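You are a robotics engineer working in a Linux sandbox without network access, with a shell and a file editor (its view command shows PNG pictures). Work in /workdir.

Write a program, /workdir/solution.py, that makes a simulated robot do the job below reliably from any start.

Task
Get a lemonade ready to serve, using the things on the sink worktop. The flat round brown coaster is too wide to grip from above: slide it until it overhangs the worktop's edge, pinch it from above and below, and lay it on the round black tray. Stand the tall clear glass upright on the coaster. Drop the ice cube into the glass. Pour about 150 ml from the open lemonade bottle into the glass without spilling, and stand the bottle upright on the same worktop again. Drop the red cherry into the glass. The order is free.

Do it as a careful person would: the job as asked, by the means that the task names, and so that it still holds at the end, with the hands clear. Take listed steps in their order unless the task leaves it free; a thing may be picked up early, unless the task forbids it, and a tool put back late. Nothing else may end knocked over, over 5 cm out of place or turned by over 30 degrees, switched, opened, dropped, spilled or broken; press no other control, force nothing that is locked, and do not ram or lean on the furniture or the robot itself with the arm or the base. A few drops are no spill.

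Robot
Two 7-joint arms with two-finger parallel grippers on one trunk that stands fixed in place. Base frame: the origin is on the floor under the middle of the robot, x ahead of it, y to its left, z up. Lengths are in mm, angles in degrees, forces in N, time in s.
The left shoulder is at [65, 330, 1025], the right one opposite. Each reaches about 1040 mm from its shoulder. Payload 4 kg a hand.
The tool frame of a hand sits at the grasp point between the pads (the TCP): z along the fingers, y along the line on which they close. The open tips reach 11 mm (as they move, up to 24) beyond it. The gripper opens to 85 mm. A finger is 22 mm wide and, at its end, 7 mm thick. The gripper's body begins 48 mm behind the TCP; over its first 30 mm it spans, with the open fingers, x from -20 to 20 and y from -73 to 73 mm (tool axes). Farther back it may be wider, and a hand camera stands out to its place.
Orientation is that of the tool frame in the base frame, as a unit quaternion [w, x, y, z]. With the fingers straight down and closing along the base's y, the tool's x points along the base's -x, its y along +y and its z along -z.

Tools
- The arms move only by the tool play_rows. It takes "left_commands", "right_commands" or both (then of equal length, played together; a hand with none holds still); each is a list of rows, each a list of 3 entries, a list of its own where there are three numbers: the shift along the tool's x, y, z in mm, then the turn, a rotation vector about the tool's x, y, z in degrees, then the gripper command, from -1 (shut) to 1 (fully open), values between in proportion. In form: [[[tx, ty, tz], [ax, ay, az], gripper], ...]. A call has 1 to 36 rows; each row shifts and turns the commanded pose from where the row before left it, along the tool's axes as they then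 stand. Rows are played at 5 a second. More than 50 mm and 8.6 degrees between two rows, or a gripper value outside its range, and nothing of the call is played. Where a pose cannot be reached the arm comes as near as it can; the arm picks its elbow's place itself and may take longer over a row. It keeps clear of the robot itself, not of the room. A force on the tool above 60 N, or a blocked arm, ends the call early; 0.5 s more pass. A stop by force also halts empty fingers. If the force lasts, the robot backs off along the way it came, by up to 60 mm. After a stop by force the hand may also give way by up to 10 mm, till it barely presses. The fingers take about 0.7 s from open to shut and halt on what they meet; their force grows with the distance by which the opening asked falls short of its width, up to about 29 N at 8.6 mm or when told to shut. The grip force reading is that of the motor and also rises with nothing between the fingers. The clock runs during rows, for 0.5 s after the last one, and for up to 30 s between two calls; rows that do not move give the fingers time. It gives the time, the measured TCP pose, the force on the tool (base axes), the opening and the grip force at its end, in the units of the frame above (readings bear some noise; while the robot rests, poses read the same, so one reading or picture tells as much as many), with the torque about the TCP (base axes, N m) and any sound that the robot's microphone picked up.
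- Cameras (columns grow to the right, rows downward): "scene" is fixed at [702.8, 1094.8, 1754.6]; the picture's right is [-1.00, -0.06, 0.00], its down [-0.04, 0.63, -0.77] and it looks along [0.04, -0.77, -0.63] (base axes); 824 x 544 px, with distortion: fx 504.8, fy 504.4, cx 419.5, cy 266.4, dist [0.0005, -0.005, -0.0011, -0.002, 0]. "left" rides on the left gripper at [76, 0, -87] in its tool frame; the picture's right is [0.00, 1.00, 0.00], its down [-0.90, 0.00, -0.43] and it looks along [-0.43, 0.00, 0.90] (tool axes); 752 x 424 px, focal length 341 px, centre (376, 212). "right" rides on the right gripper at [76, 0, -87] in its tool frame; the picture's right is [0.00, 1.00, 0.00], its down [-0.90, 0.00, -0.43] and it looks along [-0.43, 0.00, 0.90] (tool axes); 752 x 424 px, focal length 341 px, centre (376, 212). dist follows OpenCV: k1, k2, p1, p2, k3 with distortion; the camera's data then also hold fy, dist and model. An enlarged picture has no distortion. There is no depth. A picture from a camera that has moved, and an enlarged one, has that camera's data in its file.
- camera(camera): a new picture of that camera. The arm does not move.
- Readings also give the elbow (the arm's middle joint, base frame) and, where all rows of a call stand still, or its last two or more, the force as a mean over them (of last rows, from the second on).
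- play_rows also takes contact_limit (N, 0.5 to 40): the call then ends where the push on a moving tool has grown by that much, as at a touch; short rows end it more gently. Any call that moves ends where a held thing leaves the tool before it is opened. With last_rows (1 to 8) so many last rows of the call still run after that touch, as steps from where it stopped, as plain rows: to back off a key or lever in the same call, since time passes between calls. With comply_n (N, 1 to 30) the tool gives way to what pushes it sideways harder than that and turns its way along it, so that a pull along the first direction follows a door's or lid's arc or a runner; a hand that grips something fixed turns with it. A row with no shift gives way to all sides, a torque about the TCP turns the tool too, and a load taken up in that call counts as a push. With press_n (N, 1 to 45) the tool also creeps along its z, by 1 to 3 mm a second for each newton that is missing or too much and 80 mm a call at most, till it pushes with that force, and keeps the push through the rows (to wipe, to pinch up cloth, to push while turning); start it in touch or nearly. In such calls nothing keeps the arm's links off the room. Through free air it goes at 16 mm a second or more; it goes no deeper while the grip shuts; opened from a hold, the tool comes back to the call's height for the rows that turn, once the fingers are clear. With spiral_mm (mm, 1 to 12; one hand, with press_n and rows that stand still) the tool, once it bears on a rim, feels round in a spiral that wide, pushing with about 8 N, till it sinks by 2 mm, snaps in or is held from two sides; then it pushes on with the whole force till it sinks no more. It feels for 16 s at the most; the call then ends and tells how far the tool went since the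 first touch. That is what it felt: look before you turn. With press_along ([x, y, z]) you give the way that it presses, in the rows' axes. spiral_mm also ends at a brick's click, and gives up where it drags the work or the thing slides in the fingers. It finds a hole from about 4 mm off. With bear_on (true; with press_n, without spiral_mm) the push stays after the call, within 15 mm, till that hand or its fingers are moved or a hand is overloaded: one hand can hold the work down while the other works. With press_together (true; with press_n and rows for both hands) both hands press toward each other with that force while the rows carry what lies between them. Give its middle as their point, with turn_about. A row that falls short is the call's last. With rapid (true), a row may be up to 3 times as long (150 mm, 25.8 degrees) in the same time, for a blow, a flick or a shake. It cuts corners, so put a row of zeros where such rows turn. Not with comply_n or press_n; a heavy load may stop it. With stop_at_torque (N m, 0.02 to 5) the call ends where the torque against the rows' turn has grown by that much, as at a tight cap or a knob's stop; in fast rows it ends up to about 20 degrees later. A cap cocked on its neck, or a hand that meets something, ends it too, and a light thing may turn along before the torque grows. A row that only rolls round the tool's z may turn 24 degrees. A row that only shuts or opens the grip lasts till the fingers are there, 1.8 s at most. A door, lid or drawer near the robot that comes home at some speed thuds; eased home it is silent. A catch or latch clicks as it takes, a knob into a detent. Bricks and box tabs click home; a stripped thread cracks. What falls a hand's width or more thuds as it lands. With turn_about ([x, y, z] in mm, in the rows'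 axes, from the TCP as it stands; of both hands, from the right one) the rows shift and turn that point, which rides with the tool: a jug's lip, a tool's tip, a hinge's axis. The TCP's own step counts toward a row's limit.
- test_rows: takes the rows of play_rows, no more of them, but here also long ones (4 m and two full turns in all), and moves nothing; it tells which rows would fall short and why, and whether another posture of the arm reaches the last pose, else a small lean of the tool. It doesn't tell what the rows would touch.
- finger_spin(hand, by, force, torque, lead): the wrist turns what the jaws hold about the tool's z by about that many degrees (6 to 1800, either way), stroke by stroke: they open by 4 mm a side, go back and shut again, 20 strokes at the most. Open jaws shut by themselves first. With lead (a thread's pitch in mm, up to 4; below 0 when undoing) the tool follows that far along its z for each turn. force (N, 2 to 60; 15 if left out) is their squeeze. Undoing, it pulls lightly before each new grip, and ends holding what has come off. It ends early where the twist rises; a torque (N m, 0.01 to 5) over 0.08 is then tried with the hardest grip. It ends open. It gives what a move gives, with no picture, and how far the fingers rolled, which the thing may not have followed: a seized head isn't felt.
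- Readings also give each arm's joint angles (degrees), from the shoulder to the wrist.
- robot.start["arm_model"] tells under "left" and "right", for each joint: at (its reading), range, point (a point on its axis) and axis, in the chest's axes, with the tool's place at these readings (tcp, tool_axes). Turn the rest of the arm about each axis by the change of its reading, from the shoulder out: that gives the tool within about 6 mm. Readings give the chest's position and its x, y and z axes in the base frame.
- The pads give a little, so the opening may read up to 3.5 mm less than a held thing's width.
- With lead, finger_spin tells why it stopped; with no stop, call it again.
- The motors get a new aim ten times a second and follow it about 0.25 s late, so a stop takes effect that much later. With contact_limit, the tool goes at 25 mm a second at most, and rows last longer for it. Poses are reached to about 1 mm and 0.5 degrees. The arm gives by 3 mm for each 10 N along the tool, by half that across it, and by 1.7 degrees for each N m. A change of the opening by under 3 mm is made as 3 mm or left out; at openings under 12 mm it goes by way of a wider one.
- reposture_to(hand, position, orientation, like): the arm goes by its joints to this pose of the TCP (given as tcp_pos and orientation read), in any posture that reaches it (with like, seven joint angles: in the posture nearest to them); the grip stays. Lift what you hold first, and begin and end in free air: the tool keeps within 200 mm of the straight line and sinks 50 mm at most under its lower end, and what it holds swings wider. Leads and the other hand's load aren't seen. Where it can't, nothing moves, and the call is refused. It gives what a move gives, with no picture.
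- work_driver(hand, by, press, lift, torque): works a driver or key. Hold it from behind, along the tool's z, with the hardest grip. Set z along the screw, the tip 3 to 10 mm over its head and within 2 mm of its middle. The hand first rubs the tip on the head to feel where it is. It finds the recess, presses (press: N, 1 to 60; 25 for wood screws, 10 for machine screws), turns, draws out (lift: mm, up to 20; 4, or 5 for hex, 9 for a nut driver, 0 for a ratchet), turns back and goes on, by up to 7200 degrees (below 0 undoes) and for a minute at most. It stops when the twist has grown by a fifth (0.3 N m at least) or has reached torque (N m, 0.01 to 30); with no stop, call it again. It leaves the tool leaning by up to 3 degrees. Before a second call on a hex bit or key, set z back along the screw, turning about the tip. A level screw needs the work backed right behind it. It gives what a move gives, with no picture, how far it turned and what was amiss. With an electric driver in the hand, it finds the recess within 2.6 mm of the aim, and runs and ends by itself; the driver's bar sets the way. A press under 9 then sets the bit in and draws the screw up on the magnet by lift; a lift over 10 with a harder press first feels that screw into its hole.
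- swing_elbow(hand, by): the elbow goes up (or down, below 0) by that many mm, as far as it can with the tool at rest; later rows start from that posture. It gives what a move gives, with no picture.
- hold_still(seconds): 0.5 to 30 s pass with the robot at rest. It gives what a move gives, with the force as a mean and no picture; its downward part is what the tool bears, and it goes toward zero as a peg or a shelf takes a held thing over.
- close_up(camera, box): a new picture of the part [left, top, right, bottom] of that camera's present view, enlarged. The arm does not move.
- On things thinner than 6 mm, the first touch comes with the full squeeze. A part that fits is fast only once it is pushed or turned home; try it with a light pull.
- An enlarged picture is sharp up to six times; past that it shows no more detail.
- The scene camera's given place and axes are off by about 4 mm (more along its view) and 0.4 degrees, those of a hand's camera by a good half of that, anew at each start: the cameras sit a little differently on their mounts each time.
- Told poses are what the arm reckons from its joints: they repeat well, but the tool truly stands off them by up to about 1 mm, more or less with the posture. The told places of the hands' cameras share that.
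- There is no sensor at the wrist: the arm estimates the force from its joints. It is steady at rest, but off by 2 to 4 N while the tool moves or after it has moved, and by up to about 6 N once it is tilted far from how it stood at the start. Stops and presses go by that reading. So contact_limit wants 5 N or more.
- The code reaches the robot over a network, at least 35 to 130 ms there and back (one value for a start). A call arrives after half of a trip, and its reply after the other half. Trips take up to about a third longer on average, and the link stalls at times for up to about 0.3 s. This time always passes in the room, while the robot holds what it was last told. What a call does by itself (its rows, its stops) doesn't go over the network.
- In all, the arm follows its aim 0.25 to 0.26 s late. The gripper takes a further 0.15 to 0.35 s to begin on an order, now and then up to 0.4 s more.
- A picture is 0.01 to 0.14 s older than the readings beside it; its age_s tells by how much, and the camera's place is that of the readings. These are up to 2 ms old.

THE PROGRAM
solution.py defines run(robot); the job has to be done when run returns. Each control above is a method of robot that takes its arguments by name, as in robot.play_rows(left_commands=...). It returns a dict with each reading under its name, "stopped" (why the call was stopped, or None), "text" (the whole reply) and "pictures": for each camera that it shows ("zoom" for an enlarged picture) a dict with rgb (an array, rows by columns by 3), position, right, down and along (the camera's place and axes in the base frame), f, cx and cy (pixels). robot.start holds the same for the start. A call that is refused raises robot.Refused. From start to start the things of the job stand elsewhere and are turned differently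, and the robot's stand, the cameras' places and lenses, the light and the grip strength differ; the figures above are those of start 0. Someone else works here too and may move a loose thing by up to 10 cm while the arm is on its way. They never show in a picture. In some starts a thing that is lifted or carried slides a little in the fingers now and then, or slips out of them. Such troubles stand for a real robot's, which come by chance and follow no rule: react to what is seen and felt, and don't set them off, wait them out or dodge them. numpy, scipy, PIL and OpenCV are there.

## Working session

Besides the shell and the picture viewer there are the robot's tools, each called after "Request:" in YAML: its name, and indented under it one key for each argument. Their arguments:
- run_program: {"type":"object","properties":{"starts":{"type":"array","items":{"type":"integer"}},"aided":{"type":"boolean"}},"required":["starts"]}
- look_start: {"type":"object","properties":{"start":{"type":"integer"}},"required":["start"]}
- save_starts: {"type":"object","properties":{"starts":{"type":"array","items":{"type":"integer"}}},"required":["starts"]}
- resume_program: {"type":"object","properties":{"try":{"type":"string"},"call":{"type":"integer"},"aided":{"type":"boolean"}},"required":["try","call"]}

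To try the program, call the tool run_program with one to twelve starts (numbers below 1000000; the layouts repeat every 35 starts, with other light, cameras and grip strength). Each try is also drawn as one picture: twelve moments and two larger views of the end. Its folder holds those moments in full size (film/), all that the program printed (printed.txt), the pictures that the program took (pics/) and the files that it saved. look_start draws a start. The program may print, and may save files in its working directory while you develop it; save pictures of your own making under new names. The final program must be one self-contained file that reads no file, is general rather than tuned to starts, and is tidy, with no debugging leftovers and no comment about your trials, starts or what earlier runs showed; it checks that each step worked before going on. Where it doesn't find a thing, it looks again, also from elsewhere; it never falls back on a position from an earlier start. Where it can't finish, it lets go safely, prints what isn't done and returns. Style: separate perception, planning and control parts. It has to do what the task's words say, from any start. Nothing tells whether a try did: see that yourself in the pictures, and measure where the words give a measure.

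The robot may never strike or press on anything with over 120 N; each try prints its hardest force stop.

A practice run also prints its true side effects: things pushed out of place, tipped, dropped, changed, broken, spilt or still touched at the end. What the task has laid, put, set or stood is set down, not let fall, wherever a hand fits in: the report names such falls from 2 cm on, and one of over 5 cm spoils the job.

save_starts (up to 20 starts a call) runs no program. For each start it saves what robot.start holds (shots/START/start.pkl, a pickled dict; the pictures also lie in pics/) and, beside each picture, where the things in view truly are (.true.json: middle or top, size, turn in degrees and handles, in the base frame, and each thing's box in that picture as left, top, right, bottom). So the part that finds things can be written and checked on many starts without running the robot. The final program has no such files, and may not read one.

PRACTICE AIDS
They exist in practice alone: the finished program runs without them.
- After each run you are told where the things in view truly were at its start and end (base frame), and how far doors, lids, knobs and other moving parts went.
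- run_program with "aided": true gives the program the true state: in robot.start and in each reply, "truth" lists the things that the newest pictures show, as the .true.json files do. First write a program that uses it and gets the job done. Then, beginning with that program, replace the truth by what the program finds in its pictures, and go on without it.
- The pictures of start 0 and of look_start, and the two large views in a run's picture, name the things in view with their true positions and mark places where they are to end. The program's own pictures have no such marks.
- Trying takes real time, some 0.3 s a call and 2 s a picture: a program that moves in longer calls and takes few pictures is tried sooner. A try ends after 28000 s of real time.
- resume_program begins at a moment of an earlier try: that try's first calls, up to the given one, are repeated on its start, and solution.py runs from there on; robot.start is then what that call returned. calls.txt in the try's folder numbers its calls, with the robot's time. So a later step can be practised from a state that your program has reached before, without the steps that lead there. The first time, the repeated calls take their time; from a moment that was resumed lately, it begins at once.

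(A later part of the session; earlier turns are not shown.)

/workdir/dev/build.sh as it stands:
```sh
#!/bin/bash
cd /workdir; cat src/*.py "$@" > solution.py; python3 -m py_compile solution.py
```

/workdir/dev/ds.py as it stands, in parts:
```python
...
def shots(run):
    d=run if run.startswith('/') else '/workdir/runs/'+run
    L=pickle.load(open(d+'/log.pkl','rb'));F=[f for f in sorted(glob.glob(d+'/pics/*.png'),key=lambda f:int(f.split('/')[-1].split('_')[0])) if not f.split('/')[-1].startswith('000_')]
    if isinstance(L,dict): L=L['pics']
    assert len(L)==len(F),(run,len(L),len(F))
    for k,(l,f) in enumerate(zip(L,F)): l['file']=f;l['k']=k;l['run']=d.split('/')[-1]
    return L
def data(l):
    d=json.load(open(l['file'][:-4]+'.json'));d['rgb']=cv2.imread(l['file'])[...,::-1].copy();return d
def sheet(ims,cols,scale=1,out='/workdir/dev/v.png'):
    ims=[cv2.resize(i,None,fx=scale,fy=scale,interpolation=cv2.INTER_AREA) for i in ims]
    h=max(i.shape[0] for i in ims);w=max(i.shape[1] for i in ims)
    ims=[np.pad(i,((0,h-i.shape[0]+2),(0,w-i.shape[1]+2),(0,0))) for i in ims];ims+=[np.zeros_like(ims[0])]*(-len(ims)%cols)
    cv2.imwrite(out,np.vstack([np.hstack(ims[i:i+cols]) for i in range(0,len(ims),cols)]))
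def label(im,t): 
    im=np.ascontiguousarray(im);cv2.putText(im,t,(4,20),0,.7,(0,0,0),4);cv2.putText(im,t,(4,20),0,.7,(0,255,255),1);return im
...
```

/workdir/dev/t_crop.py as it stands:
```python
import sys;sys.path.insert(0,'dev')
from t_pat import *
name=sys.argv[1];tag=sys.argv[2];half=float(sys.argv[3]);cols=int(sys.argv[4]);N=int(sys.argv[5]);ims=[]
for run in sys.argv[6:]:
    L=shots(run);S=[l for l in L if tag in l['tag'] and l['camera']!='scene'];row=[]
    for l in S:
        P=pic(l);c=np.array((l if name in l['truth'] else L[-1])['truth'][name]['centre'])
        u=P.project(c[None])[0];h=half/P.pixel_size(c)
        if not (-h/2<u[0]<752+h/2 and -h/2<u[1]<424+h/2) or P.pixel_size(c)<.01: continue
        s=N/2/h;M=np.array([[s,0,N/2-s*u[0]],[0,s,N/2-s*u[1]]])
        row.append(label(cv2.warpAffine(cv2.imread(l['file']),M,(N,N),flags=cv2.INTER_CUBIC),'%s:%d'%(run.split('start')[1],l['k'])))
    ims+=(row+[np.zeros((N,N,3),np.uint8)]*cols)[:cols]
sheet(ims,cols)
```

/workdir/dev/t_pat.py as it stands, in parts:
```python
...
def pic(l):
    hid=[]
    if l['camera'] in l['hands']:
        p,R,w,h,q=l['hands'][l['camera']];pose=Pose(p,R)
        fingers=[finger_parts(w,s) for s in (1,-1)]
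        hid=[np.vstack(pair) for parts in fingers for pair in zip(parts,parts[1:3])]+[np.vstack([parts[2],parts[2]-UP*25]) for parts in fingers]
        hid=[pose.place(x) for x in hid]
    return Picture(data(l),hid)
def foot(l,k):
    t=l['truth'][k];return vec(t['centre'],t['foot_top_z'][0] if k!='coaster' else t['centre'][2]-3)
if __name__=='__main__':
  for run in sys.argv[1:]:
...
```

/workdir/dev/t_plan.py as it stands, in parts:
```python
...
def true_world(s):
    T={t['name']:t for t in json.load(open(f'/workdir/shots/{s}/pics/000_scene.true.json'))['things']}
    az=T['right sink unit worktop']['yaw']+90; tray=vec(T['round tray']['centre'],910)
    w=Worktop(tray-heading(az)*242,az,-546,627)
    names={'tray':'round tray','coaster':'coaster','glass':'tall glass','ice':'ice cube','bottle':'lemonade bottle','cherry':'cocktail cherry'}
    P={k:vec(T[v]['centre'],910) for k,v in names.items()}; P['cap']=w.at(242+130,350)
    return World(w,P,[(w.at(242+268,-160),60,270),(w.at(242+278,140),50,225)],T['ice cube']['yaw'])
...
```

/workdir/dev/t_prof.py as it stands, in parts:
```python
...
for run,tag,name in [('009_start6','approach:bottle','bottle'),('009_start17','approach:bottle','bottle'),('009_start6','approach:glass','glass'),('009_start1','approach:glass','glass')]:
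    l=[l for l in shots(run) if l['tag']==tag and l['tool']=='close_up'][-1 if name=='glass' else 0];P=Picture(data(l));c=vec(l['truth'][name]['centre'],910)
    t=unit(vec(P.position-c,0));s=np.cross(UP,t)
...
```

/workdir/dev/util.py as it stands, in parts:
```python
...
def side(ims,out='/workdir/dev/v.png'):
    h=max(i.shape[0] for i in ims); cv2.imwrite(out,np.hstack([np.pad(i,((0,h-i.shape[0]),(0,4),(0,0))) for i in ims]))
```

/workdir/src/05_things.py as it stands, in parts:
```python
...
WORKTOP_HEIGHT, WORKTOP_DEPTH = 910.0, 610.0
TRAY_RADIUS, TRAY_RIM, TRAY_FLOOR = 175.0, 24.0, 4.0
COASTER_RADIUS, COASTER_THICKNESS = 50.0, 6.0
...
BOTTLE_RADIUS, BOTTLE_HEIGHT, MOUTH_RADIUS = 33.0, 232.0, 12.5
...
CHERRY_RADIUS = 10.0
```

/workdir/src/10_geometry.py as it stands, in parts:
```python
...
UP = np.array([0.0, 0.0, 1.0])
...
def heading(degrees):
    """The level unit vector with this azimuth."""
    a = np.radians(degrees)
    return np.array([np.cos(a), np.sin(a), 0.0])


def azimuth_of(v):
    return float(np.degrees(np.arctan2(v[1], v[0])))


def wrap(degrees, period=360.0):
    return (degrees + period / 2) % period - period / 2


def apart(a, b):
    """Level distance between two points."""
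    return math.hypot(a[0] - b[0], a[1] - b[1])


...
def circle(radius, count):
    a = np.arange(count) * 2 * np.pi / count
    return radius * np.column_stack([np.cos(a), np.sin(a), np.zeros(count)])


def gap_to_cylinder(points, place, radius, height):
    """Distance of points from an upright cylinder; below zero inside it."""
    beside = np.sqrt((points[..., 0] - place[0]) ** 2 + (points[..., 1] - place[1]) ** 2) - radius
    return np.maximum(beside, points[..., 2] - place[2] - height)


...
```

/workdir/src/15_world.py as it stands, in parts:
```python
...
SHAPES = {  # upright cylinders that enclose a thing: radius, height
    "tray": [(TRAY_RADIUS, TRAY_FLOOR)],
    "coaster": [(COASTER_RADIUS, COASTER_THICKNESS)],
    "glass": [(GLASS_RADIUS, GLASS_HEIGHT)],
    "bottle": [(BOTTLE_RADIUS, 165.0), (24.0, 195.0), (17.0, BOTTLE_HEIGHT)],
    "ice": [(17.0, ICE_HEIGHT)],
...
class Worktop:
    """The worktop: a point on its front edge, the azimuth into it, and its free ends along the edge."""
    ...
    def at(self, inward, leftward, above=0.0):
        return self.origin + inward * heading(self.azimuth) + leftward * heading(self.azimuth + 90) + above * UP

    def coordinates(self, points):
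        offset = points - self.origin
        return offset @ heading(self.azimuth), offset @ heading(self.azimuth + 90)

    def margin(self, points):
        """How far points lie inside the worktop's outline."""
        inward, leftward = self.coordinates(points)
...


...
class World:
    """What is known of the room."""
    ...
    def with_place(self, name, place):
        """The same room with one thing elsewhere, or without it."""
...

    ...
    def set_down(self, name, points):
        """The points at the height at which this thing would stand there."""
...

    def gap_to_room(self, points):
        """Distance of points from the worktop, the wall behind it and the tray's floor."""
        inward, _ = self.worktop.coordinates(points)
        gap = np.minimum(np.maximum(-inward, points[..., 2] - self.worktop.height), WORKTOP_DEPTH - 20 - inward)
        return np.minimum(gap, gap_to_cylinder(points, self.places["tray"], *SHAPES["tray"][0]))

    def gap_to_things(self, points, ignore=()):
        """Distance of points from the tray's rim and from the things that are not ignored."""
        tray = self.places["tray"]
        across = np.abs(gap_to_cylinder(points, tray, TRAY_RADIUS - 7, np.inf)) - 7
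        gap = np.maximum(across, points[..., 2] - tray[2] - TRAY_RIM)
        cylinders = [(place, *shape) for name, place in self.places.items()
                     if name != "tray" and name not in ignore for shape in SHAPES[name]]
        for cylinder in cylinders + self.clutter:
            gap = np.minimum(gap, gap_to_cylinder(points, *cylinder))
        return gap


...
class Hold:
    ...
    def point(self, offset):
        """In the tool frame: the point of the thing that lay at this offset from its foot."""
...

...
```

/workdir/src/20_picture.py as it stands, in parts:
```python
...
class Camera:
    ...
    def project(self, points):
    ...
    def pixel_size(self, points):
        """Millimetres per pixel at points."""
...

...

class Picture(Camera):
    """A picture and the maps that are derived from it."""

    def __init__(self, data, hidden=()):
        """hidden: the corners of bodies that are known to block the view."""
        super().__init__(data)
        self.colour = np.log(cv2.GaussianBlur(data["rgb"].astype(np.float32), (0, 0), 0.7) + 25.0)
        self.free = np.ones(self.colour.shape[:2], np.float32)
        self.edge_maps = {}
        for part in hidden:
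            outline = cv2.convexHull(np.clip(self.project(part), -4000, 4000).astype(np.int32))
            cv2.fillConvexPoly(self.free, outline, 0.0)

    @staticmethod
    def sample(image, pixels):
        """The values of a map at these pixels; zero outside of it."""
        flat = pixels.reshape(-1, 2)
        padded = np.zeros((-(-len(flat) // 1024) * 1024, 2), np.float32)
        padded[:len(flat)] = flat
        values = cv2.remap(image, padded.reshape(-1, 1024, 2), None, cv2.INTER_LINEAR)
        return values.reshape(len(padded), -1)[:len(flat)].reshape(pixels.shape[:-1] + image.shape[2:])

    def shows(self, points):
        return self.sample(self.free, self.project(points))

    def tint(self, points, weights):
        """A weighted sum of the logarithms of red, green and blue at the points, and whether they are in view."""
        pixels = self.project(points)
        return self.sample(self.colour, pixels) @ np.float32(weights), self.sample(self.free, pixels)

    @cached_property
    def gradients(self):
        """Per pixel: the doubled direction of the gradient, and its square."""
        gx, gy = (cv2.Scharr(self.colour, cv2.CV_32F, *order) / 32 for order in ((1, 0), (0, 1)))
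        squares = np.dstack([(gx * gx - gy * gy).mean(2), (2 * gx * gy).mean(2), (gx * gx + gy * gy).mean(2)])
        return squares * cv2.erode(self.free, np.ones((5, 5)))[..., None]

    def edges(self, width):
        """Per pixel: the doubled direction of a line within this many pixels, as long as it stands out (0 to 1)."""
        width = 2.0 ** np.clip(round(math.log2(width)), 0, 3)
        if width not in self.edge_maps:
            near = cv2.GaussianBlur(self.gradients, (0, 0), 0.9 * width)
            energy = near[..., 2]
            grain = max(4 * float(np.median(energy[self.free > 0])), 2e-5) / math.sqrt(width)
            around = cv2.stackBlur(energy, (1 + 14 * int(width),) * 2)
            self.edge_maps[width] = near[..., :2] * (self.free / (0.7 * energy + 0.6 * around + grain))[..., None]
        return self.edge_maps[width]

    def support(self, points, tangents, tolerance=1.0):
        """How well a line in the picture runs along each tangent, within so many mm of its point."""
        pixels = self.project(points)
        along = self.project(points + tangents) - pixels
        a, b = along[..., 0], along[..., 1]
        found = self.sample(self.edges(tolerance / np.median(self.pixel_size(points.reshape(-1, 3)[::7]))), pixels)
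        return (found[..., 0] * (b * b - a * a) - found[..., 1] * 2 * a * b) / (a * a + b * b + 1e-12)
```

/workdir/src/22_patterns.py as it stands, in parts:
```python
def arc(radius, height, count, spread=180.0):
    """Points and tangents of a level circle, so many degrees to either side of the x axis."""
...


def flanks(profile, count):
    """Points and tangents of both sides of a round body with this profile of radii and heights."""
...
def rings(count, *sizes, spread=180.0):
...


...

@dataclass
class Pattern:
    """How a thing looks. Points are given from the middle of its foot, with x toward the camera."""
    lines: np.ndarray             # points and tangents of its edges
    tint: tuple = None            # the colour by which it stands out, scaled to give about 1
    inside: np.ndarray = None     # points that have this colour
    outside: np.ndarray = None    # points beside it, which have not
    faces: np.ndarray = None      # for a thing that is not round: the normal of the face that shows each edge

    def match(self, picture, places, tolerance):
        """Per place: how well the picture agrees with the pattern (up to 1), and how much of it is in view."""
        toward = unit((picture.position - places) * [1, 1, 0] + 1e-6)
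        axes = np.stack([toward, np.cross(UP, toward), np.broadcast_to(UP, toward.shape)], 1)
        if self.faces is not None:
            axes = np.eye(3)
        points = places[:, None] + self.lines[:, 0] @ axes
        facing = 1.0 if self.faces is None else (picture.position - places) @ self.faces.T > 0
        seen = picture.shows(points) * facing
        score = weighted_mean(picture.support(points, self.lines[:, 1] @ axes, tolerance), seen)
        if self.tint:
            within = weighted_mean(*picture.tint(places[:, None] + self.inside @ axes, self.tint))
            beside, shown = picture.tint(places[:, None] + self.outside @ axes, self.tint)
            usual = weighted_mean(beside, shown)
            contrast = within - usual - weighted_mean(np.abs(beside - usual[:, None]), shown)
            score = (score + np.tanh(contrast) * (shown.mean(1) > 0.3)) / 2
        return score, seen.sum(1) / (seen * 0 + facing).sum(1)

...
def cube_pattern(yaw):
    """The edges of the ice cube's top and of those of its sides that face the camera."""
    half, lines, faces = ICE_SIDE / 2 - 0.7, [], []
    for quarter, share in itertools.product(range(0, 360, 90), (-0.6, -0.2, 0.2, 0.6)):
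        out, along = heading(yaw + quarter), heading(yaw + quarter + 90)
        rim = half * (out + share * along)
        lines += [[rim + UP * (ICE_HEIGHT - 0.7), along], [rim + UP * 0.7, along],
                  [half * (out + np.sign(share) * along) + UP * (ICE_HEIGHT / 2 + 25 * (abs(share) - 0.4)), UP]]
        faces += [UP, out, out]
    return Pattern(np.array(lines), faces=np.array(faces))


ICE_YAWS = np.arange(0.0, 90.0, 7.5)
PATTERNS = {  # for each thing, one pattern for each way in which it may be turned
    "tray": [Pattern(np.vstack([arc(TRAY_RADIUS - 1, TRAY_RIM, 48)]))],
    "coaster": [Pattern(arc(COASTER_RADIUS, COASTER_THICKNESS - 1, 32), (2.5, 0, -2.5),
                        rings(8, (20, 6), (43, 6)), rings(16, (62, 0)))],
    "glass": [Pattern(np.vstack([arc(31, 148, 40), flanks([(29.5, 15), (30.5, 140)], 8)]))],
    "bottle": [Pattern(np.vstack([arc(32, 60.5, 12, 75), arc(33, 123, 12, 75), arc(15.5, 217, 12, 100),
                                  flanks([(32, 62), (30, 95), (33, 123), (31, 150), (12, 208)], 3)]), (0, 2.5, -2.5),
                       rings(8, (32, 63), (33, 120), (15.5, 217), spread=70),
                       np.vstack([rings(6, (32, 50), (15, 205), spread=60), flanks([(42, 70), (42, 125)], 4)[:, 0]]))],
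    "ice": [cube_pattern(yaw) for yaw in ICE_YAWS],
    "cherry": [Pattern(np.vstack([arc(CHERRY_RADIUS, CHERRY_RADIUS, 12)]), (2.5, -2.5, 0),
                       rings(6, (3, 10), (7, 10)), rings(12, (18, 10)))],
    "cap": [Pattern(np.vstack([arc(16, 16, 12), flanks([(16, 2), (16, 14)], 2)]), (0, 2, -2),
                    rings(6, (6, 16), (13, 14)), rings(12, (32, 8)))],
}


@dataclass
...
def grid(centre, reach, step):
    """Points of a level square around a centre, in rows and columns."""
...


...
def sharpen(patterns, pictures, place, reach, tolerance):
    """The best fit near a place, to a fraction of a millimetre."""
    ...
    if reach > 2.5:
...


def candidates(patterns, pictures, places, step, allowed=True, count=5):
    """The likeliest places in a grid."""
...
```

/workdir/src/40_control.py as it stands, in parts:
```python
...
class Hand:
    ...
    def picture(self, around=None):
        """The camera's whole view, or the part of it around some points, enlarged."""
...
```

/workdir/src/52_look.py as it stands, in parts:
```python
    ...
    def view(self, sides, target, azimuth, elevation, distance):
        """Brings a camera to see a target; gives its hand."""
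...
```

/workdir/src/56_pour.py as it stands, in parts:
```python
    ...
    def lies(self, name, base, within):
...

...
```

View /workdir/dev/m0.png

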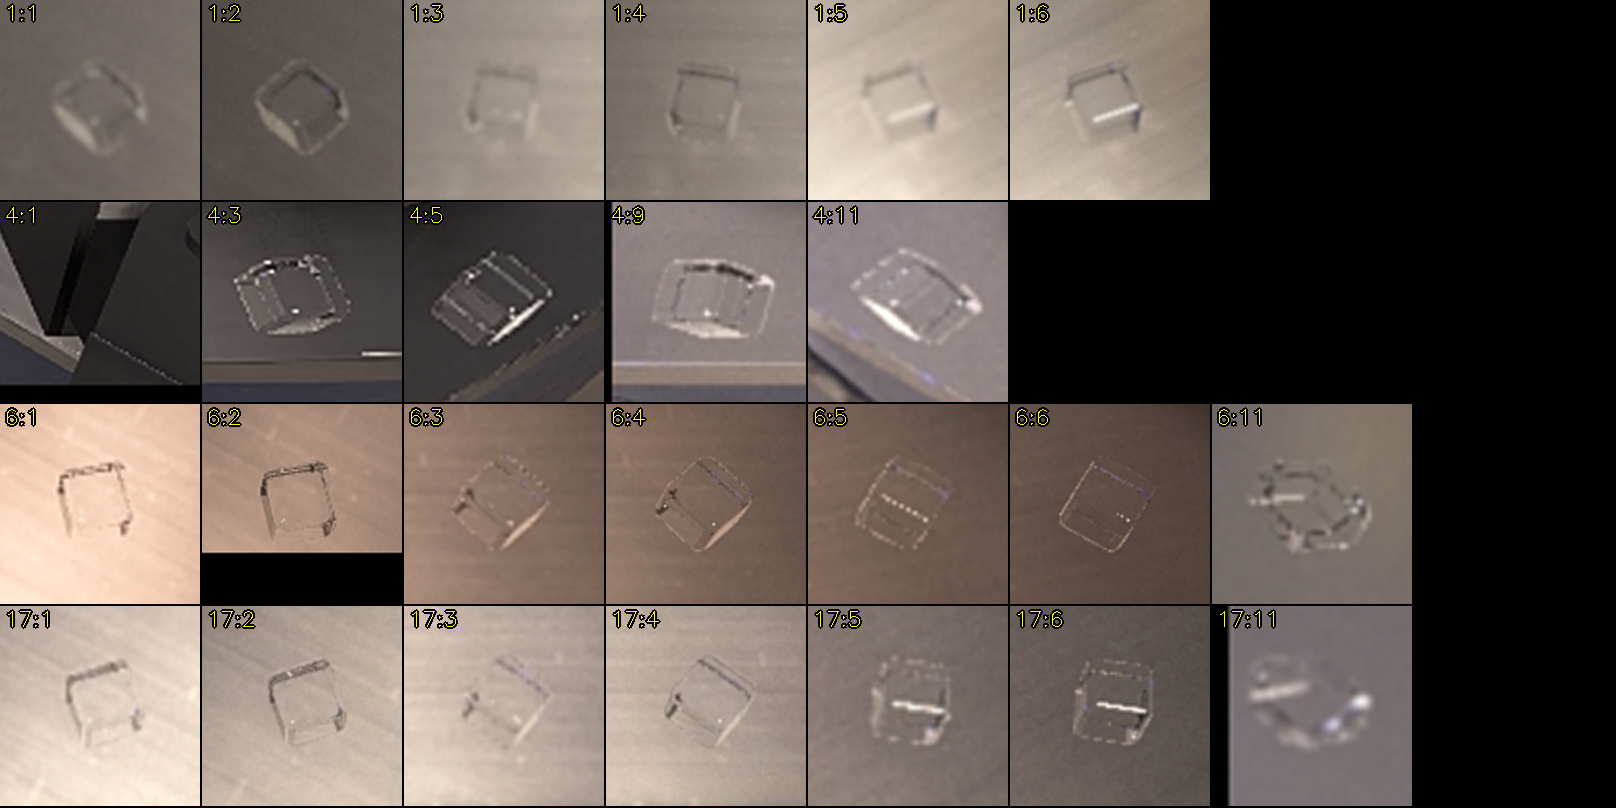

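View /workdir/dev/v.png

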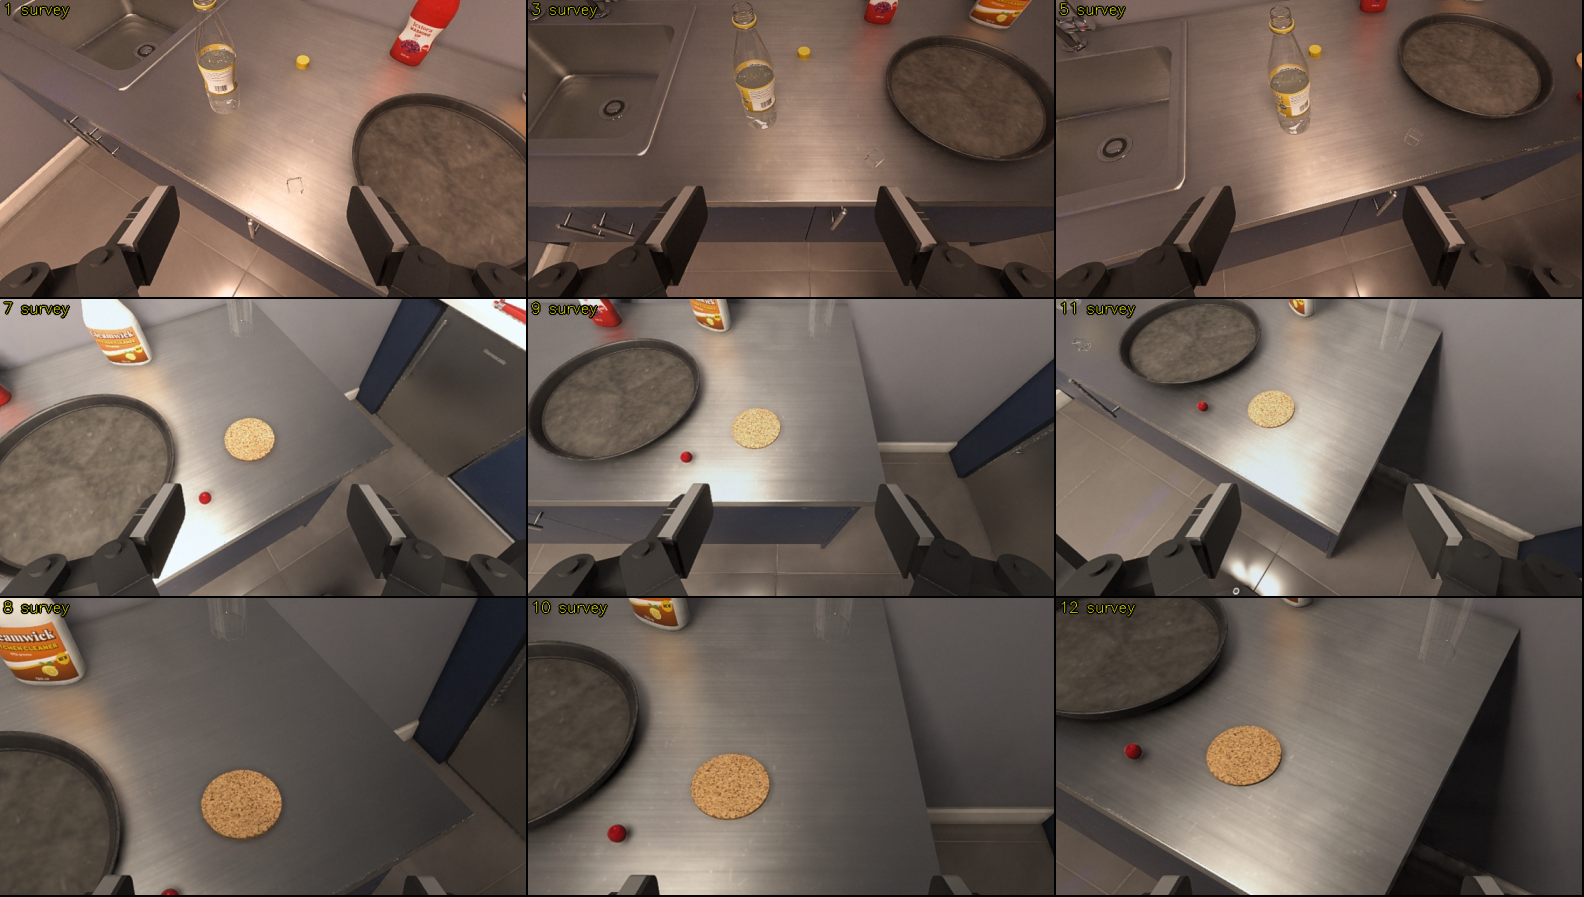

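```bash
cd /workdir && export OMP_NUM_THREADS=1 OPENBLAS_NUM_THREADS=1 && cat > dev/t_rz.py <<'E'
import sys;sys.path.insert(0,'dev')
from t_pat import *
ims=[]
for name,tags,rs,zs in (('tray',('survey','drop:glass','lay_coaster:tray'),np.arange(150,185,.5),np.arange(34,-6,-.5)),('coaster',('approach:coaster','lay_coaster:coaster'),np.arange(35,70,.5),np.arange(24,-16,-.5)),('glass',('approach:glass','drop:glass','survey'),np.arange(15,50,.5),np.arange(170,130,-.5)),('glass',('approach:glass','survey'),np.arange(15,50,.5),np.arange(30,-10,-.5))):
  tot=np.zeros((2,len(zs),len(rs)));cnt=np.zeros_like(tot)
  for run in sys.argv[1:]:
    for l in shots(run):
        if l['tag'] in tags and l['camera']!='scene' and name in l['truth'] and (l['tool']=='camera' or name!='tray'):
            P=pic(l);c=foot(l,name);az=azimuth_of(P.position-c)
            for h in (0,1):
                o=np.array([heading(az+180*h+a) for a in np.arange(-60,61,10)])
                pts=c+rs[None,:,None,None]*o+zs[:,None,None,None]*UP
                s=P.shows(pts);tot[h]+=(P.support(pts,np.cross(UP,o),.5)*s).sum(-1);cnt[h]+=s.sum(-1)
  m=tot/(cnt+1);m=np.array([m[0],m[1],m.mean(0)])
  for x in m:
    im=cv2.applyColorMap(np.clip(x*280,0,255).astype(np.uint8),cv2.COLORMAP_INFERNO);im=cv2.resize(im,None,fx=3,fy=3,interpolation=0)
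    i,j=np.unravel_index(x.argmax(),x.shape);ims.append(label(im,'%.1f %.1f %.2f'%(rs[j],zs[i],x.max())))
sheet(ims,6)
E
python3 dev/t_rz.py 009_start1 009_start4 009_start6 009_start17; python3 - <<'E'
import sys;sys.path.insert(0,'/workdir/dev')
from t_plan import *
R={}
for n in range(35):
    W=true_world(n)
    for k,p in W.places.items(): R.setdefault(k,[]).append(W.worktop.coordinates(p))
for k,v in R.items(): v=np.array(v);print(k,np.sort(v[:,0]).round().astype(int)[[0,3,17,-4,-2,-1]],np.sort(v[:,1]).round().astype(int)[[0,3,17,-4,-1]])
E
```

```text
tray [242 242 242 242 242 242] [0 0 0 0 0]
coaster [ 52  66 155 302 316 333] [-512 -471 -391 -279 -264]
glass [ 48 150 332 481 490 491] [-499 -471 -378 -255 -238]
ice [ 24  44 122 297 304 327] [ 52 215 302 401 436]
bottle [ 35  57 226 343 379 392] [233 266 430 487 537]
cherry [81 82 82 82 82 82] [-180 -180 -180 -180 -180]
cap [372 372 372 372 372 372] [350 350 350 350 350]
```

View /workdir/dev/v.png

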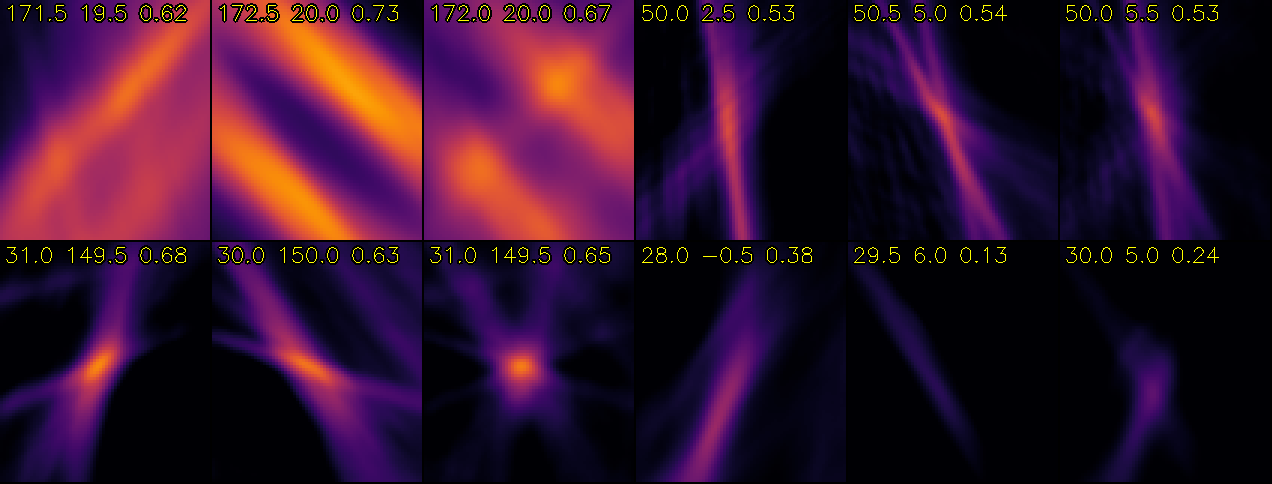

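```bash
cd /workdir && export OMP_NUM_THREADS=1 OPENBLAS_NUM_THREADS=1 && python3 - <<'E'
s=open('src/20_picture.py').read()
s=s[:s.index('class Picture(Camera):')]+'''class Picture(Camera):
    """A picture and the maps that are derived from it."""

    def __init__(self, data, hidden=()):
        """hidden: the corners of bodies that are known to block the view."""
        super().__init__(data)
        self.logs = np.log(cv2.GaussianBlur(data["rgb"].astype(np.float32), (0, 0), 0.7) + 25.0)
        self.free = self.masked(np.ones(self.logs.shape[:2], np.float32), hidden)
        gx, gy = (cv2.Scharr(self.logs, cv2.CV_32F, *order) / 32 for order in ((1, 0), (0, 1)))
        squares = np.dstack([(gx * gx - gy * gy).mean(2), (2 * gx * gy).mean(2), (gx * gx + gy * gy).mean(2)])
        self.gradients = squares * cv2.erode(self.free, np.ones((5, 5)))[..., None]
        energy = cv2.GaussianBlur(self.gradients[..., 2], (0, 0), 1.5)
        self.grain = max(4 * float(np.median(energy[self.free > 0])), 2e-5)
        hues = self.logs[..., :2] - self.logs[..., 1:]
        hues -= np.median(hues[self.free > 0], 0)
        self.tints = np.dstack([hues, np.abs(hues).sum(2), np.log1p(energy / self.grain)])
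        self.edge_maps = {}

    def masked(self, mask, bodies):
        for body in bodies:
            outline = cv2.convexHull(np.clip(self.project(body), -4000, 4000).astype(np.int32))
            cv2.fillConvexPoly(mask, outline, 0.0)
        return mask

    def without(self, bodies):
        """The same picture with the parts that show these bodies left out."""
        other = copy.copy(self)
        other.free = self.masked(self.free.copy(), [b for b in bodies if self.pixel_size(b).min() > 0.02])
        return other

    @staticmethod
    def sample(image, pixels):
        """The values of a map at these pixels; zero outside of it."""
        flat = pixels.reshape(-1, 2)
        padded = np.zeros((-(-len(flat) // 1024) * 1024, 2), np.float32)
        padded[:len(flat)] = flat
        values = cv2.remap(image, padded.reshape(-1, 1024, 2), None, cv2.INTER_LINEAR)
        return values.reshape(len(padded), -1)[:len(flat)].reshape(pixels.shape[:-1] + image.shape[2:])

    def shows(self, points):
        return self.sample(self.free, self.project(points))

    def tint(self, points, weights):
        """A weighted sum of redness, yellowness, saturation and texture at the points, and whether they are in view."""
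        pixels = self.project(points)
        return self.sample(self.tints, pixels) @ np.float32(weights), self.sample(self.free, pixels)

    def edges(self, width):
        """Per pixel: the doubled direction of a line within this many pixels, as long as it stands out (0 to 1)."""
        width = 2 ** int(np.clip(round(math.log2(width)), 0, 3))
        if width not in self.edge_maps:
            near = cv2.GaussianBlur(self.gradients, (0, 0), 0.9 * width)
            around = cv2.GaussianBlur(near[..., 2], (0, 0), 3.0 * width)
            usual = 0.7 * near[..., 2] + 0.6 * around + self.grain / math.sqrt(width)
            self.edge_maps[width] = near[..., :2] / usual[..., None]
        return self.edge_maps[width]

    def support(self, points, tangents, tolerance):
        """How well a line in the picture runs along each tangent, within so many mm of its point."""
        pixels = self.project(points)
        along = self.project(points + tangents) - pixels
        a, b = along[..., 0], along[..., 1]
        found = self.sample(self.edges(tolerance / np.median(self.pixel_size(points.reshape(-1, 3)[::7]))), pixels)
        return (found[..., 0] * (b * b - a * a) - found[..., 1] * 2 * a * b) / (a * a + b * b + 1e-12)
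'''
open('src/20_picture.py','w').write(s)
s=open('src/22_patterns.py').read()
s=s.replace("score = (score + np.tanh(contrast) * (shown.mean(1) > 0.3)) / 2","score = np.sqrt(np.maximum(score, 0) * np.maximum(np.tanh(contrast), 0)) * (shown.mean(1) > 0.3)")
s=s.replace("    tint: tuple = None            # the colour by which it stands out, scaled to give about 1","    tint: tuple = None            # weights of the tints by which it stands out, scaled to give about 1")
s=s.replace("    return Pattern(np.array(lines), faces=np.array(faces))","    return Pattern(np.array(lines), (0, 0, 0, 1.2), rings(8, (7, 12), (14, 12)), rings(16, (36, 12)), np.array(faces))")
a=s.index('PATTERNS = {');b=s.index('@dataclass\nclass Sighting')
s=s[:a]+'''PATTERNS = {  # for each thing, one pattern for each way in which it may be turned
    "tray": [Pattern(np.vstack([arc(172, 20.5, 44), arc(158.5, 6, 20)]))],
    "coaster": [Pattern(arc(COASTER_RADIUS, 5, 32), (2.5, 2.5, 0, 0), rings(8, (20, 6), (43, 6)), rings(16, (62, 0)))],
    "glass": [Pattern(np.vstack([arc(31, 149.3, 40), arc(30, 3, 4, 60), flanks([(29.5, 15), (30.5, 140)], 7)]))],
    "bottle": [Pattern(np.vstack([arc(32, 60.5, 12, 75), arc(33, 123, 12, 75), arc(15.5, 217, 12, 100),
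                                  flanks([(32, 62), (30, 95), (33, 123), (31, 150), (12, 208)], 3)]), (0, 2.5, 0, 0),
                       rings(8, (32, 63), (33, 120), (15.5, 217), spread=70),
                       np.vstack([rings(6, (32, 50), (15, 205), spread=60), flanks([(42, 70), (42, 125)], 4)[:, 0]]))],
    "ice": [cube_pattern(yaw) for yaw in ICE_YAWS],
    "cherry": [Pattern(arc(CHERRY_RADIUS, CHERRY_RADIUS, 12), (2.5, 0, 0, 0), rings(6, (3, 10), (7, 10)),
                       rings(12, (18, 10)))],
    "cap": [Pattern(np.vstack([arc(16, 16, 12), flanks([(16, 2), (16, 14)], 2)]), (0, 2, 0, 0),
                    rings(6, (6, 16), (13, 14)), rings(12, (32, 8)))],
}


'''+s[b:]
open('src/22_patterns.py','w').write(s)
E
cat > src/24_find.py <<'E'


SEEN = {"tray": 0.3, "coaster": 0.4, "glass": 0.4, "bottle": 0.35, "ice": 0.33, "cherry": 0.45, "cap": 0.45}
MOVED_BY = 130.0    # how far from its last place a thing is looked for at first


def search(world, name, pictures, centre, reach):
    """The best sighting of a thing on the worktop, within reach of a centre."""
    if name == "ice":
        pictures = [picture.without(world.bodies(but=("tray", "ice"))) for picture in pictures]
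    places = world.set_down(name, grid(centre, reach, 6.0))
    rough = candidates(PATTERNS[name], pictures, places, 6.0, world.worktop.margin(places) > -10)
    return max((sharpen(PATTERNS[name], pictures, place, 6.0, 1.5) for place in rough), key=lambda s: s.score)


def line_scores(pictures, origin, normals, offsets, span, tolerance):
    """Support for level lines, one for each normal and each offset from the origin."""
    scores = []
    for normal in normals:
        along = np.cross(UP, normal)
        points = origin + offsets[:, None, None] * normal + span[:, None] * along
        seen = np.array([picture.shows(points) for picture in pictures])
        found = np.array([picture.support(points, along, tolerance) for picture in pictures])
        scores.append((found * seen).sum((0, 2)) / (seen.sum((0, 2)) + len(span) / 4))
    return np.array(scores)


def nearest_line(scores, offsets):
    """The offset of the first clear line, going outward."""
    peaks = (scores == ndimage.maximum_filter1d(scores, 7)) & (scores >= 0.6 * scores.max())
    return float(offsets[peaks.argmax()])


def find_worktop(pictures, tray):
    """The edges of the worktop on which the tray lies."""
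    along, offsets = np.linspace(-450, 450, 60), np.arange(TRAY_RADIUS + 10, 450, 3.0)
    azimuths = azimuth_of(tray) + np.arange(-70, 70, 1.0)
    front, back = (line_scores(pictures, tray, [sign * heading(a) for a in azimuths], offsets, along, 4.0)
                   for sign in (-1, 1))
    azimuths = azimuths[(front.max(1) + back.max(1) / 2).argmax()] + np.arange(-2, 2, 0.2)
    offsets = np.arange(TRAY_RADIUS + 10, 450, 1.0)
    front = line_scores(pictures, tray, [-heading(a) for a in azimuths], offsets, along, 1.0)
    azimuth = azimuths[front.max(1).argmax()]
    origin = tray - heading(azimuth) * nearest_line(front[front.max(1).argmax()], offsets)
    offsets = np.arange(TRAY_RADIUS + 60, 800, 2.0)
    ends = line_scores(pictures, origin + heading(azimuth) * 280, [heading(azimuth - 90), heading(azimuth + 90)],
                       offsets, np.linspace(-240, 240, 40), 2.0)
    right, left = (nearest_line(scores, offsets) if scores.max() > 0.25 else offsets[-1] for scores in ends)
    return Worktop(origin, azimuth, -right, left)


def find_tray(pictures, centre, reach, step):
    rough = candidates(PATTERNS["tray"], pictures, grid(centre, reach, step), step, count=3)
    return max((sharpen(PATTERNS["tray"], pictures, place, step, 1.5) for place in rough), key=lambda s: s.score)


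def first_sight(pictures):
    """A rough idea of the room: the tray, the worktop, and anything up to a bottle's height on it."""
    tray = find_tray(pictures, np.array([600.0, 0.0, WORKTOP_HEIGHT]), 800.0, 10.0).place
    worktop = find_worktop(pictures, tray)
    return World(worktop, {"tray": tray}, [(worktop.at(320, left), 340, 240) for left in range(-600, 601, 200)])


def find_clutter(world, pictures):
    """Tall things that are no part of the job: columns that are coloured from every side."""
    places = grid(world.worktop.at(300, 0), 700, 10.0)
    columns = places[..., None, :] + UP * np.arange(15, 200, 15.0)[:, None]
    saturation, seen = np.array([picture.tint(columns, (0, 0, 1, 0)) for picture in pictures]).swapaxes(0, 1)
    coloured = ((saturation > 0.4) * seen).sum(0) > 0.7 * seen.sum(0) + 0.5
    solid = (coloured.sum(-1) >= 3) & (world.worktop.margin(places) > 0)
    if "bottle" in world.places:
        solid &= gap_to_cylinder(places, world.places["bottle"], BOTTLE_RADIUS, 1.0) > 35
    labels, count = ndimage.label(solid, np.ones((3, 3)))
    return [(places[labels == k].mean(0), 60.0, 280.0) for k in range(1, count + 1) if (labels == k).sum() >= 4]
E
python3 - <<'E'
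s=open('/workdir/src/15_world.py').read()
s=s.replace('''    def gap_to_room(self, points):''','''    def cylinders(self, but=()):
        """Place, radius and height of the cylinders that enclose the things."""
        return self.clutter + [(place, *shape) for name, place in self.places.items() if name not in but
                               for shape in SHAPES[name]]

    def bodies(self, but=()):
        """For each of those cylinders: points that enclose it with some room to spare."""
        return [place + np.vstack([circle(radius + 7, 12) + UP * z for z in (0, height + 4)])
                for place, radius, height in self.cylinders(but)]

    def gap_to_room(self, points):''').replace('''        cylinders = [(place, *shape) for name, place in self.places.items()
                     if name != "tray" and name not in ignore for shape in SHAPES[name]]
        for cylinder in cylinders + self.clutter:''','''        for cylinder in self.cylinders(but=("tray", *ignore)):''')
open('/workdir/src/15_world.py','w').write(s)
E
cat > dev/t_sur.py <<'E'
import sys;sys.path.insert(0,'dev')
from t_pat import *
for run in sys.argv[1:]:
    t=time.time();L=shots(run);S=[l for l in L if l['tag']=='survey' and l['camera']!='scene'];P=[pic(l) for l in S]
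    T=true_world(int(run.split('start')[1])%35);w=T.worktop
    tr=[find_tray(P,T.places['tray']+UP*dz,12,6) for dz in range(-9,10,3)]
    print(run,'tray z',[round(s.score,2) for s in tr],np.round(tr[3].place-T.places['tray'],1))
    wt=find_worktop(P,tr[3].place);print('  worktop',round(wt.azimuth-w.azimuth,1),np.round(w.coordinates(wt.origin),1),wt.right_end,wt.left_end,'%.0fs'%(time.time()-t))
    W=World(wt,{'tray':tr[3].place})
    for name in ('bottle','coaster','cherry','cap','glass','ice'):
        truth=foot(S[-1],name) if name in S[-1]['truth'] else T.places[name]
        if name=='ice':
            W.clutter=find_clutter(W,P);print('  clutter',[np.round(w.coordinates(c[0])) for c in W.clutter],'true',[np.round(w.coordinates(foot(L[-1],k))) for k in('spray','soap')])
        Q=[p.without(W.bodies(('tray','ice'))) for p in P] if name=='ice' else P
        G=W.set_down(name,grid(wt.at(300,0),700,6));F=[sharpen(PATTERNS[name],Q,c,6,1.5) for c in candidates(PATTERNS[name],Q,G,6,wt.margin(G)>-10,6)]
        b=max(F,key=lambda f:f.score);W=W.with_place(name,b.place)
        print('  %-8s'%name,' '.join('%.2f(%d)'%(f.score,apart(f.place,truth)) for f in F),np.round(b.place-truth,1),'%.0fs'%(time.time()-t),wrap(ICE_YAWS[b.variant]-S[-1]['truth']['ice']['yaw'],90) if name=='ice' else '',flush=True)
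E
dev/build.sh && (python3 dev/t_sur.py 009_start1 009_start6 > /tmp/a.txt & python3 dev/t_sur.py 009_start4 009_start17 >/tmp/b.txt; wait; cat /tmp/a.txt /tmp/b.txt)
```

```text
009_start1 tray z [0.63, 0.7, 0.67, 0.59, 0.5, 0.45, 0.43] [-4.   1.3  0. ]
  worktop 0.5 [-2.  -0.8] -551.0 659.0 8s
  bottle   0.58(2) 0.25(531) 0.23(520) 0.22(511) 0.18(553) 0.12(429) [-2.7  0.2  0. ] 10s 
  coaster  0.71(0) 0.44(652) 0.28(499) 0.23(450) 0.24(418) 0.18(788) [-0.3 -0.1  0. ] 12s 
  cherry   0.77(1) 0.30(438) 0.21(400) 0.18(539) 0.25(537) 0.19(517) [ 0.7 -1.5  0. ] 13s 
  cap      0.70(6) 0.22(536) 0.16(504) 0.20(557) 0.16(531) 0.16(513) [-6.   0.5  0. ] 14s 
  glass    0.73(2) 0.34(512) 0.27(569) 0.23(77) 0.25(308) 0.26(259) [-1.3 -2.5  0. ] 16s 
  clutter [array([ 488., -158.]), array([494., 153.])] true [array([ 510., -160.]), array([520., 140.])]
  ice      0.48(1) 0.32(231) 0.36(673) 0.15(838) 0.32(988) 0.32(808) [-1.   0.5  0. ] 21s -5.0
009_start6 tray z [0.55, 0.66, 0.77, 0.76, 0.67, 0.55, 0.49] [0.  0.7 0. ]
  worktop -0.0 [0.  0.8] -549.0 665.0 7s
  bottle   0.71(3) 0.23(657) 0.22(647) 0.22(639) 0.15(244) 0.14(256) [2.  2.6 0. ] 9s 
  coaster  0.72(2) 0.48(588) 0.25(476) 0.25(384) 0.23(662) 0.21(723) [-2.3  1.6  0. ] 11s 
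  cherry   0.83(1) 0.23(433) 0.22(396) 0.21(599) 0.19(465) 0.16(521) [-0.   1.3  0. ] 11s 
  cap      0.83(2) 0.20(498) 0.20(533) 0.17(535) 0.18(204) 0.14(509) [0.7 2.6 0. ] 12s 
  glass    0.27(948) 0.31(605) 0.18(0) 0.21(152) 0.21(106) 0.20(120) [-38.7 604.    0. ] 14s 
  clutter [array([436., 166.]), array([ 479., -159.]), array([500., 151.])] true [array([ 510., -159.]), array([520., 141.])]
  ice      0.53(1) 0.37(599) 0.29(324) 0.29(439) 0.30(549) 0.31(669) [-0.3  1.6  0. ] 19s -1.5
009_start4 tray z [0.58, 0.67, 0.75, 0.72, 0.6, 0.52, 0.48] [ 6.  -0.7  0. ]
  worktop 0.0 [1.7 3.8] -555.0 659.0 9s
  bottle   0.69(2) 0.28(642) 0.30(633) 0.16(647) 0.09(449) 0.10(405) [2.2 1.4 0. ] 10s 
  coaster  0.75(2) 0.51(685) 0.34(453) 0.31(524) 0.23(779) 0.24(476) [ 0.9 -1.9  0. ] 12s 
  cherry   0.76(2) 0.21(404) 0.20(550) 0.19(602) 0.29(541) 0.18(522) [ 1.6 -2.2  0. ] 12s 
  cap      0.83(4) 0.21(504) 0.22(556) 0.21(513) 0.19(552) 0.09(188) [2.1 3.5 0. ] 13s 
  glass    0.31(535) 0.34(246) 0.22(195) 0.22(409) 0.18(524) 0.24(212) [ 60.6 238.8   0. ] 15s 
  clutter [array([ 320., -181.]), array([ 486., -159.]), array([468., 156.])] true [array([ 510., -159.]), array([520., 141.])]
  ice      0.51(821) 0.39(499) 0.35(4) 0.34(587) 0.34(609) 0.30(626) [ -49.4 -819.9    0. ] 20s -2.0
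009_start17 tray z [0.52, 0.54, 0.57, 0.69, 0.74, 0.7, 0.59] [4.7 2.7 0. ]
  worktop 0.3 [2.7 1.5] -551.0 655.0 8s
  bottle   0.60(2) 0.28(484) 0.19(498) 0.22(471) 0.13(82) 0.10(284) [ 2.7 -0.7  0. ] 10s 
  coaster  0.73(3) 0.44(710) 0.31(544) 0.25(457) 0.20(812) 0.19(481) [2.7 2.6 0. ] 12s 
  cherry   0.73(5) 0.27(451) 0.19(518) 0.20(413) 0.13(600) 0.16(483) [2.7 4.3 0. ] 13s 
  cap      0.55(0) 0.21(531) 0.17(503) 0.19(553) 0.18(559) 0.17(534) [-0.  -0.4  0. ] 14s 
  glass    0.77(3) 0.32(709) 0.29(779) 0.29(422) 0.22(82) 0.24(458) [1.3 3.6 0. ] 15s 
  clutter [array([ 151., -459.]), array([ 496., -154.]), array([510., 146.])] true [array([ 510., -160.]), array([520., 140.])]
  ice      0.48(1) 0.32(376) 0.18(709) 0.34(658) 0.30(959) 0.29(712) [ 1.  -0.7  0. ] 20s 3.5
```

```bash
cd /workdir && export OMP_NUM_THREADS=1 OPENBLAS_NUM_THREADS=1 && cat > dev/t_near.py <<'E'
import sys;sys.path.insert(0,'dev')
from t_pat import *
def world_of(l,T):
    held=[h[3] for h in l['hands'].values()]
    return replace(T,places={k:foot(l,k) for k in SHAPES if k in l['truth'] and k not in held})
if __name__=='__main__':
  only=sys.argv[1]
  for run in sys.argv[2:]:
    L=shots(run);T=true_world(int(run.split('start')[1])%35);out={}
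    for l,z in zip(L,L[1:]):
        if ':' not in l['tag'] or l['tool']!='camera' or z['tool']!='close_up' or only not in l['tag']: continue
        name=l['tag'].split(':')[1];W=world_of(l,T);P=[pic(l),pic(z)]
        if name not in W.places: continue
        truth=W.places[name]
        Q=[p.without(W.bodies(('tray','ice'))) for p in P] if name=='ice' else P
        G=W.set_down(name,grid(truth+[2,-3,0],130,6));F=[sharpen(PATTERNS[name],Q,c,6,1.0) for c in candidates(PATTERNS[name],Q,G,6,W.worktop.margin(G)>-10,6)]
        b=max(F,key=lambda f:f.score);g=max([f.score for f in F if apart(f.place,truth)>12],default=0)
        out.setdefault(l['tag'],[]).append('%d: %.2f/%.2f %s%s'%(l['k'],b.score,g,np.round(b.place-truth)[:2].astype(int),' y%d'%wrap(ICE_YAWS[b.variant]-l['truth']['ice']['yaw'],90) if name=='ice' else ''))
    for k,v in out.items(): print(run,'%-22s'%k[-22:],' | '.join(v[:4]),flush=True)
E
(python3 dev/t_near.py : 009_start1 009_start6 > /tmp/a.txt & python3 dev/t_near.py : 009_start4 009_start17 >/tmp/b.txt; wait; cat /tmp/a.txt /tmp/b.txt | sort -k2,2)
```

```text
009_start17 approach:bottle        55: 0.66/0.17 [ 1 -2] | 57: 0.69/0.20 [ 1 -2]
009_start6 approach:bottle        61: 0.66/0.28 [0 2] | 63: 0.69/0.28 [-1  2]
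009_start1 approach:cherry        41: 0.77/0.04 [1 0] | 43: 0.78/0.06 [1 0]
009_start17 approach:cherry        47: 0.78/0.06 [1 4] | 49: 0.77/0.05 [1 4]
009_start4 approach:cherry        41: 0.64/0.05 [ 3 -1] | 43: 0.64/0.12 [-1  1]
009_start6 approach:cherry        53: 0.76/0.08 [3 2] | 55: 0.74/0.05 [4 2]
009_start1 approach:coaster       13: 0.77/0.01 [-1  0] | 15: 0.70/0.04 [-1 -1] | 19: 0.76/0.01 [-2 -4]
009_start17 approach:coaster       19: 0.78/0.01 [1 3] | 21: 0.75/0.03 [0 2] | 25: 0.56/0.56 [ 9 10]
009_start4 approach:coaster       13: 0.78/0.01 [ 1 -1] | 15: 0.75/0.07 [1 0] | 19: 0.62/0.02 [ 1 -1]
009_start6 approach:coaster       13: 0.76/0.06 [1 0] | 15: 0.73/0.04 [1 0] | 17: 0.76/0.06 [1 0] | 19: 0.71/0.04 [1 0]
009_start1 approach:glass         25: 0.70/0.34 [-1  0] | 27: 0.77/0.37 [ 0 -1]
009_start17 approach:glass         13: 0.81/0.23 [2 2] | 15: 0.74/0.27 [1 2] | 31: 0.68/0.34 [-2  0] | 33: 0.73/0.35 [-2  0]
009_start4 approach:glass         25: 0.80/0.25 [2 0] | 27: 0.81/0.26 [2 1]
009_start6 approach:glass         37: 0.76/0.22 [1 0] | 39: 0.81/0.22 [3 0]
009_start1 approach:ice           33: 0.44/0.44 [-104  -73] y25 | 35: 0.42/0.36 [-10   2] y2
009_start17 approach:ice           39: 0.62/0.40 [-1 -2] y-4 | 41: 0.62/0.59 [-2 -2] y-4
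009_start4 approach:ice           33: 0.33/0.33 [ -46 -132] y-32 | 35: 0.31/0.30 [-3  2] y-2
009_start6 approach:ice           45: 0.54/0.43 [1 3] y6 | 47: 0.59/0.43 [-3 -2] y6
009_start17 drop:cherry            53: 0.36/0.36 [14 23]
009_start6 drop:cherry            59: 0.37/0.23 [10  0]
009_start1 drop:glass             37: 0.68/0.24 [-3  1]
009_start17 drop:glass             43: 0.67/0.25 [-2 -1] | 51: 0.73/0.31 [-1  2]
009_start4 drop:glass             37: 0.68/0.28 [1 1]
009_start6 drop:glass             49: 0.70/0.29 [0 0] | 57: 0.70/0.30 [0 1]
009_start1 drop:ice               39: 0.30/0.30 [-69 107] y39
009_start17 drop:ice               45: 0.31/0.31 [-61 124] y-2
009_start4 drop:ice               39: 0.26/0.26 [-118   55] y-23
009_start6 drop:ice               51: 0.25/0.25 [-103  -62] y30
009_start1 lay_coaster:coaster    23: 0.77/0.04 [-4 -2]
009_start17 lay_coaster:coaster    29: 0.56/0.02 [6 4]
009_start4 lay_coaster:coaster    23: 0.70/0.01 [1 0]
009_start6 lay_coaster:coaster    35: 0.71/0.04 [1 0]
009_start1 lay_coaster:tray       21: 0.56/0.14 [-4  3]
009_start17 lay_coaster:tray       27: 0.64/0.20 [4 7]
009_start4 lay_coaster:tray       21: 0.68/0.13 [1 0]
009_start6 lay_coaster:tray       33: 0.64/0.31 [-1  1]
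009_start1 oaster_to_edge:coaster 17: 0.77/0.00 [-1 -1]
009_start17 oaster_to_edge:coaster 23: 0.76/0.00 [1 3]
009_start4 oaster_to_edge:coaster 17: 0.76/0.02 [ 1 -2]
009_start6 oaster_to_edge:coaster 29: 0.77/0.11 [1 0]
009_start17 pour:glass             59: 0.60/0.60 [14  4]
009_start6 pour:glass             65: 0.65/0.27 [-2 -2]
009_start1 recover:cherry         45: 0.75/0.23 [1 1]
009_start4 recover:cherry         45: 0.69/0.13 [2 1]
009_start17 stand:bottle           63: 0.55/0.26 [ 1 -2]
009_start6 stand:bottle           69: 0.68/0.26 [1 2]
009_start1 stand:coaster          29: 0.28/0.14 [8 1]
009_start17 stand:coaster          35: 0.27/0.12 [ 2 -2]
009_start4 stand:coaster          29: 0.14/0.14 [ 33 -64]
009_start6 stand:coaster          41: 0.32/0.14 [3 7]
009_start1 stand:glass            31: 0.65/0.29 [ 0 -1]
009_start17 stand:glass            17: 0.82/0.45 [1 4] | 37: 0.66/0.25 [-2  0]
009_start4 stand:glass            31: 0.69/0.27 [ 1 -2]
009_start6 stand:glass            43: 0.72/0.23 [1 0]
```

```bash
cd /workdir && export OMP_NUM_THREADS=1 OPENBLAS_NUM_THREADS=1 && python3 dev/t_crop.py ice approach:ice 40 4 300 009_start1 009_start4 009_start6 009_start17; cp dev/v.png dev/m0.png; python3 - <<'E'
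import sys;sys.path.insert(0,'/workdir/dev')
from ds import *
sheet([cv2.imread(shots(r)[k]['file']) for r,k in(('009_start1',33),('009_start1',35),('009_start4',33),('009_start4',35))],2,.8)
E
```

```text
(no output)
```

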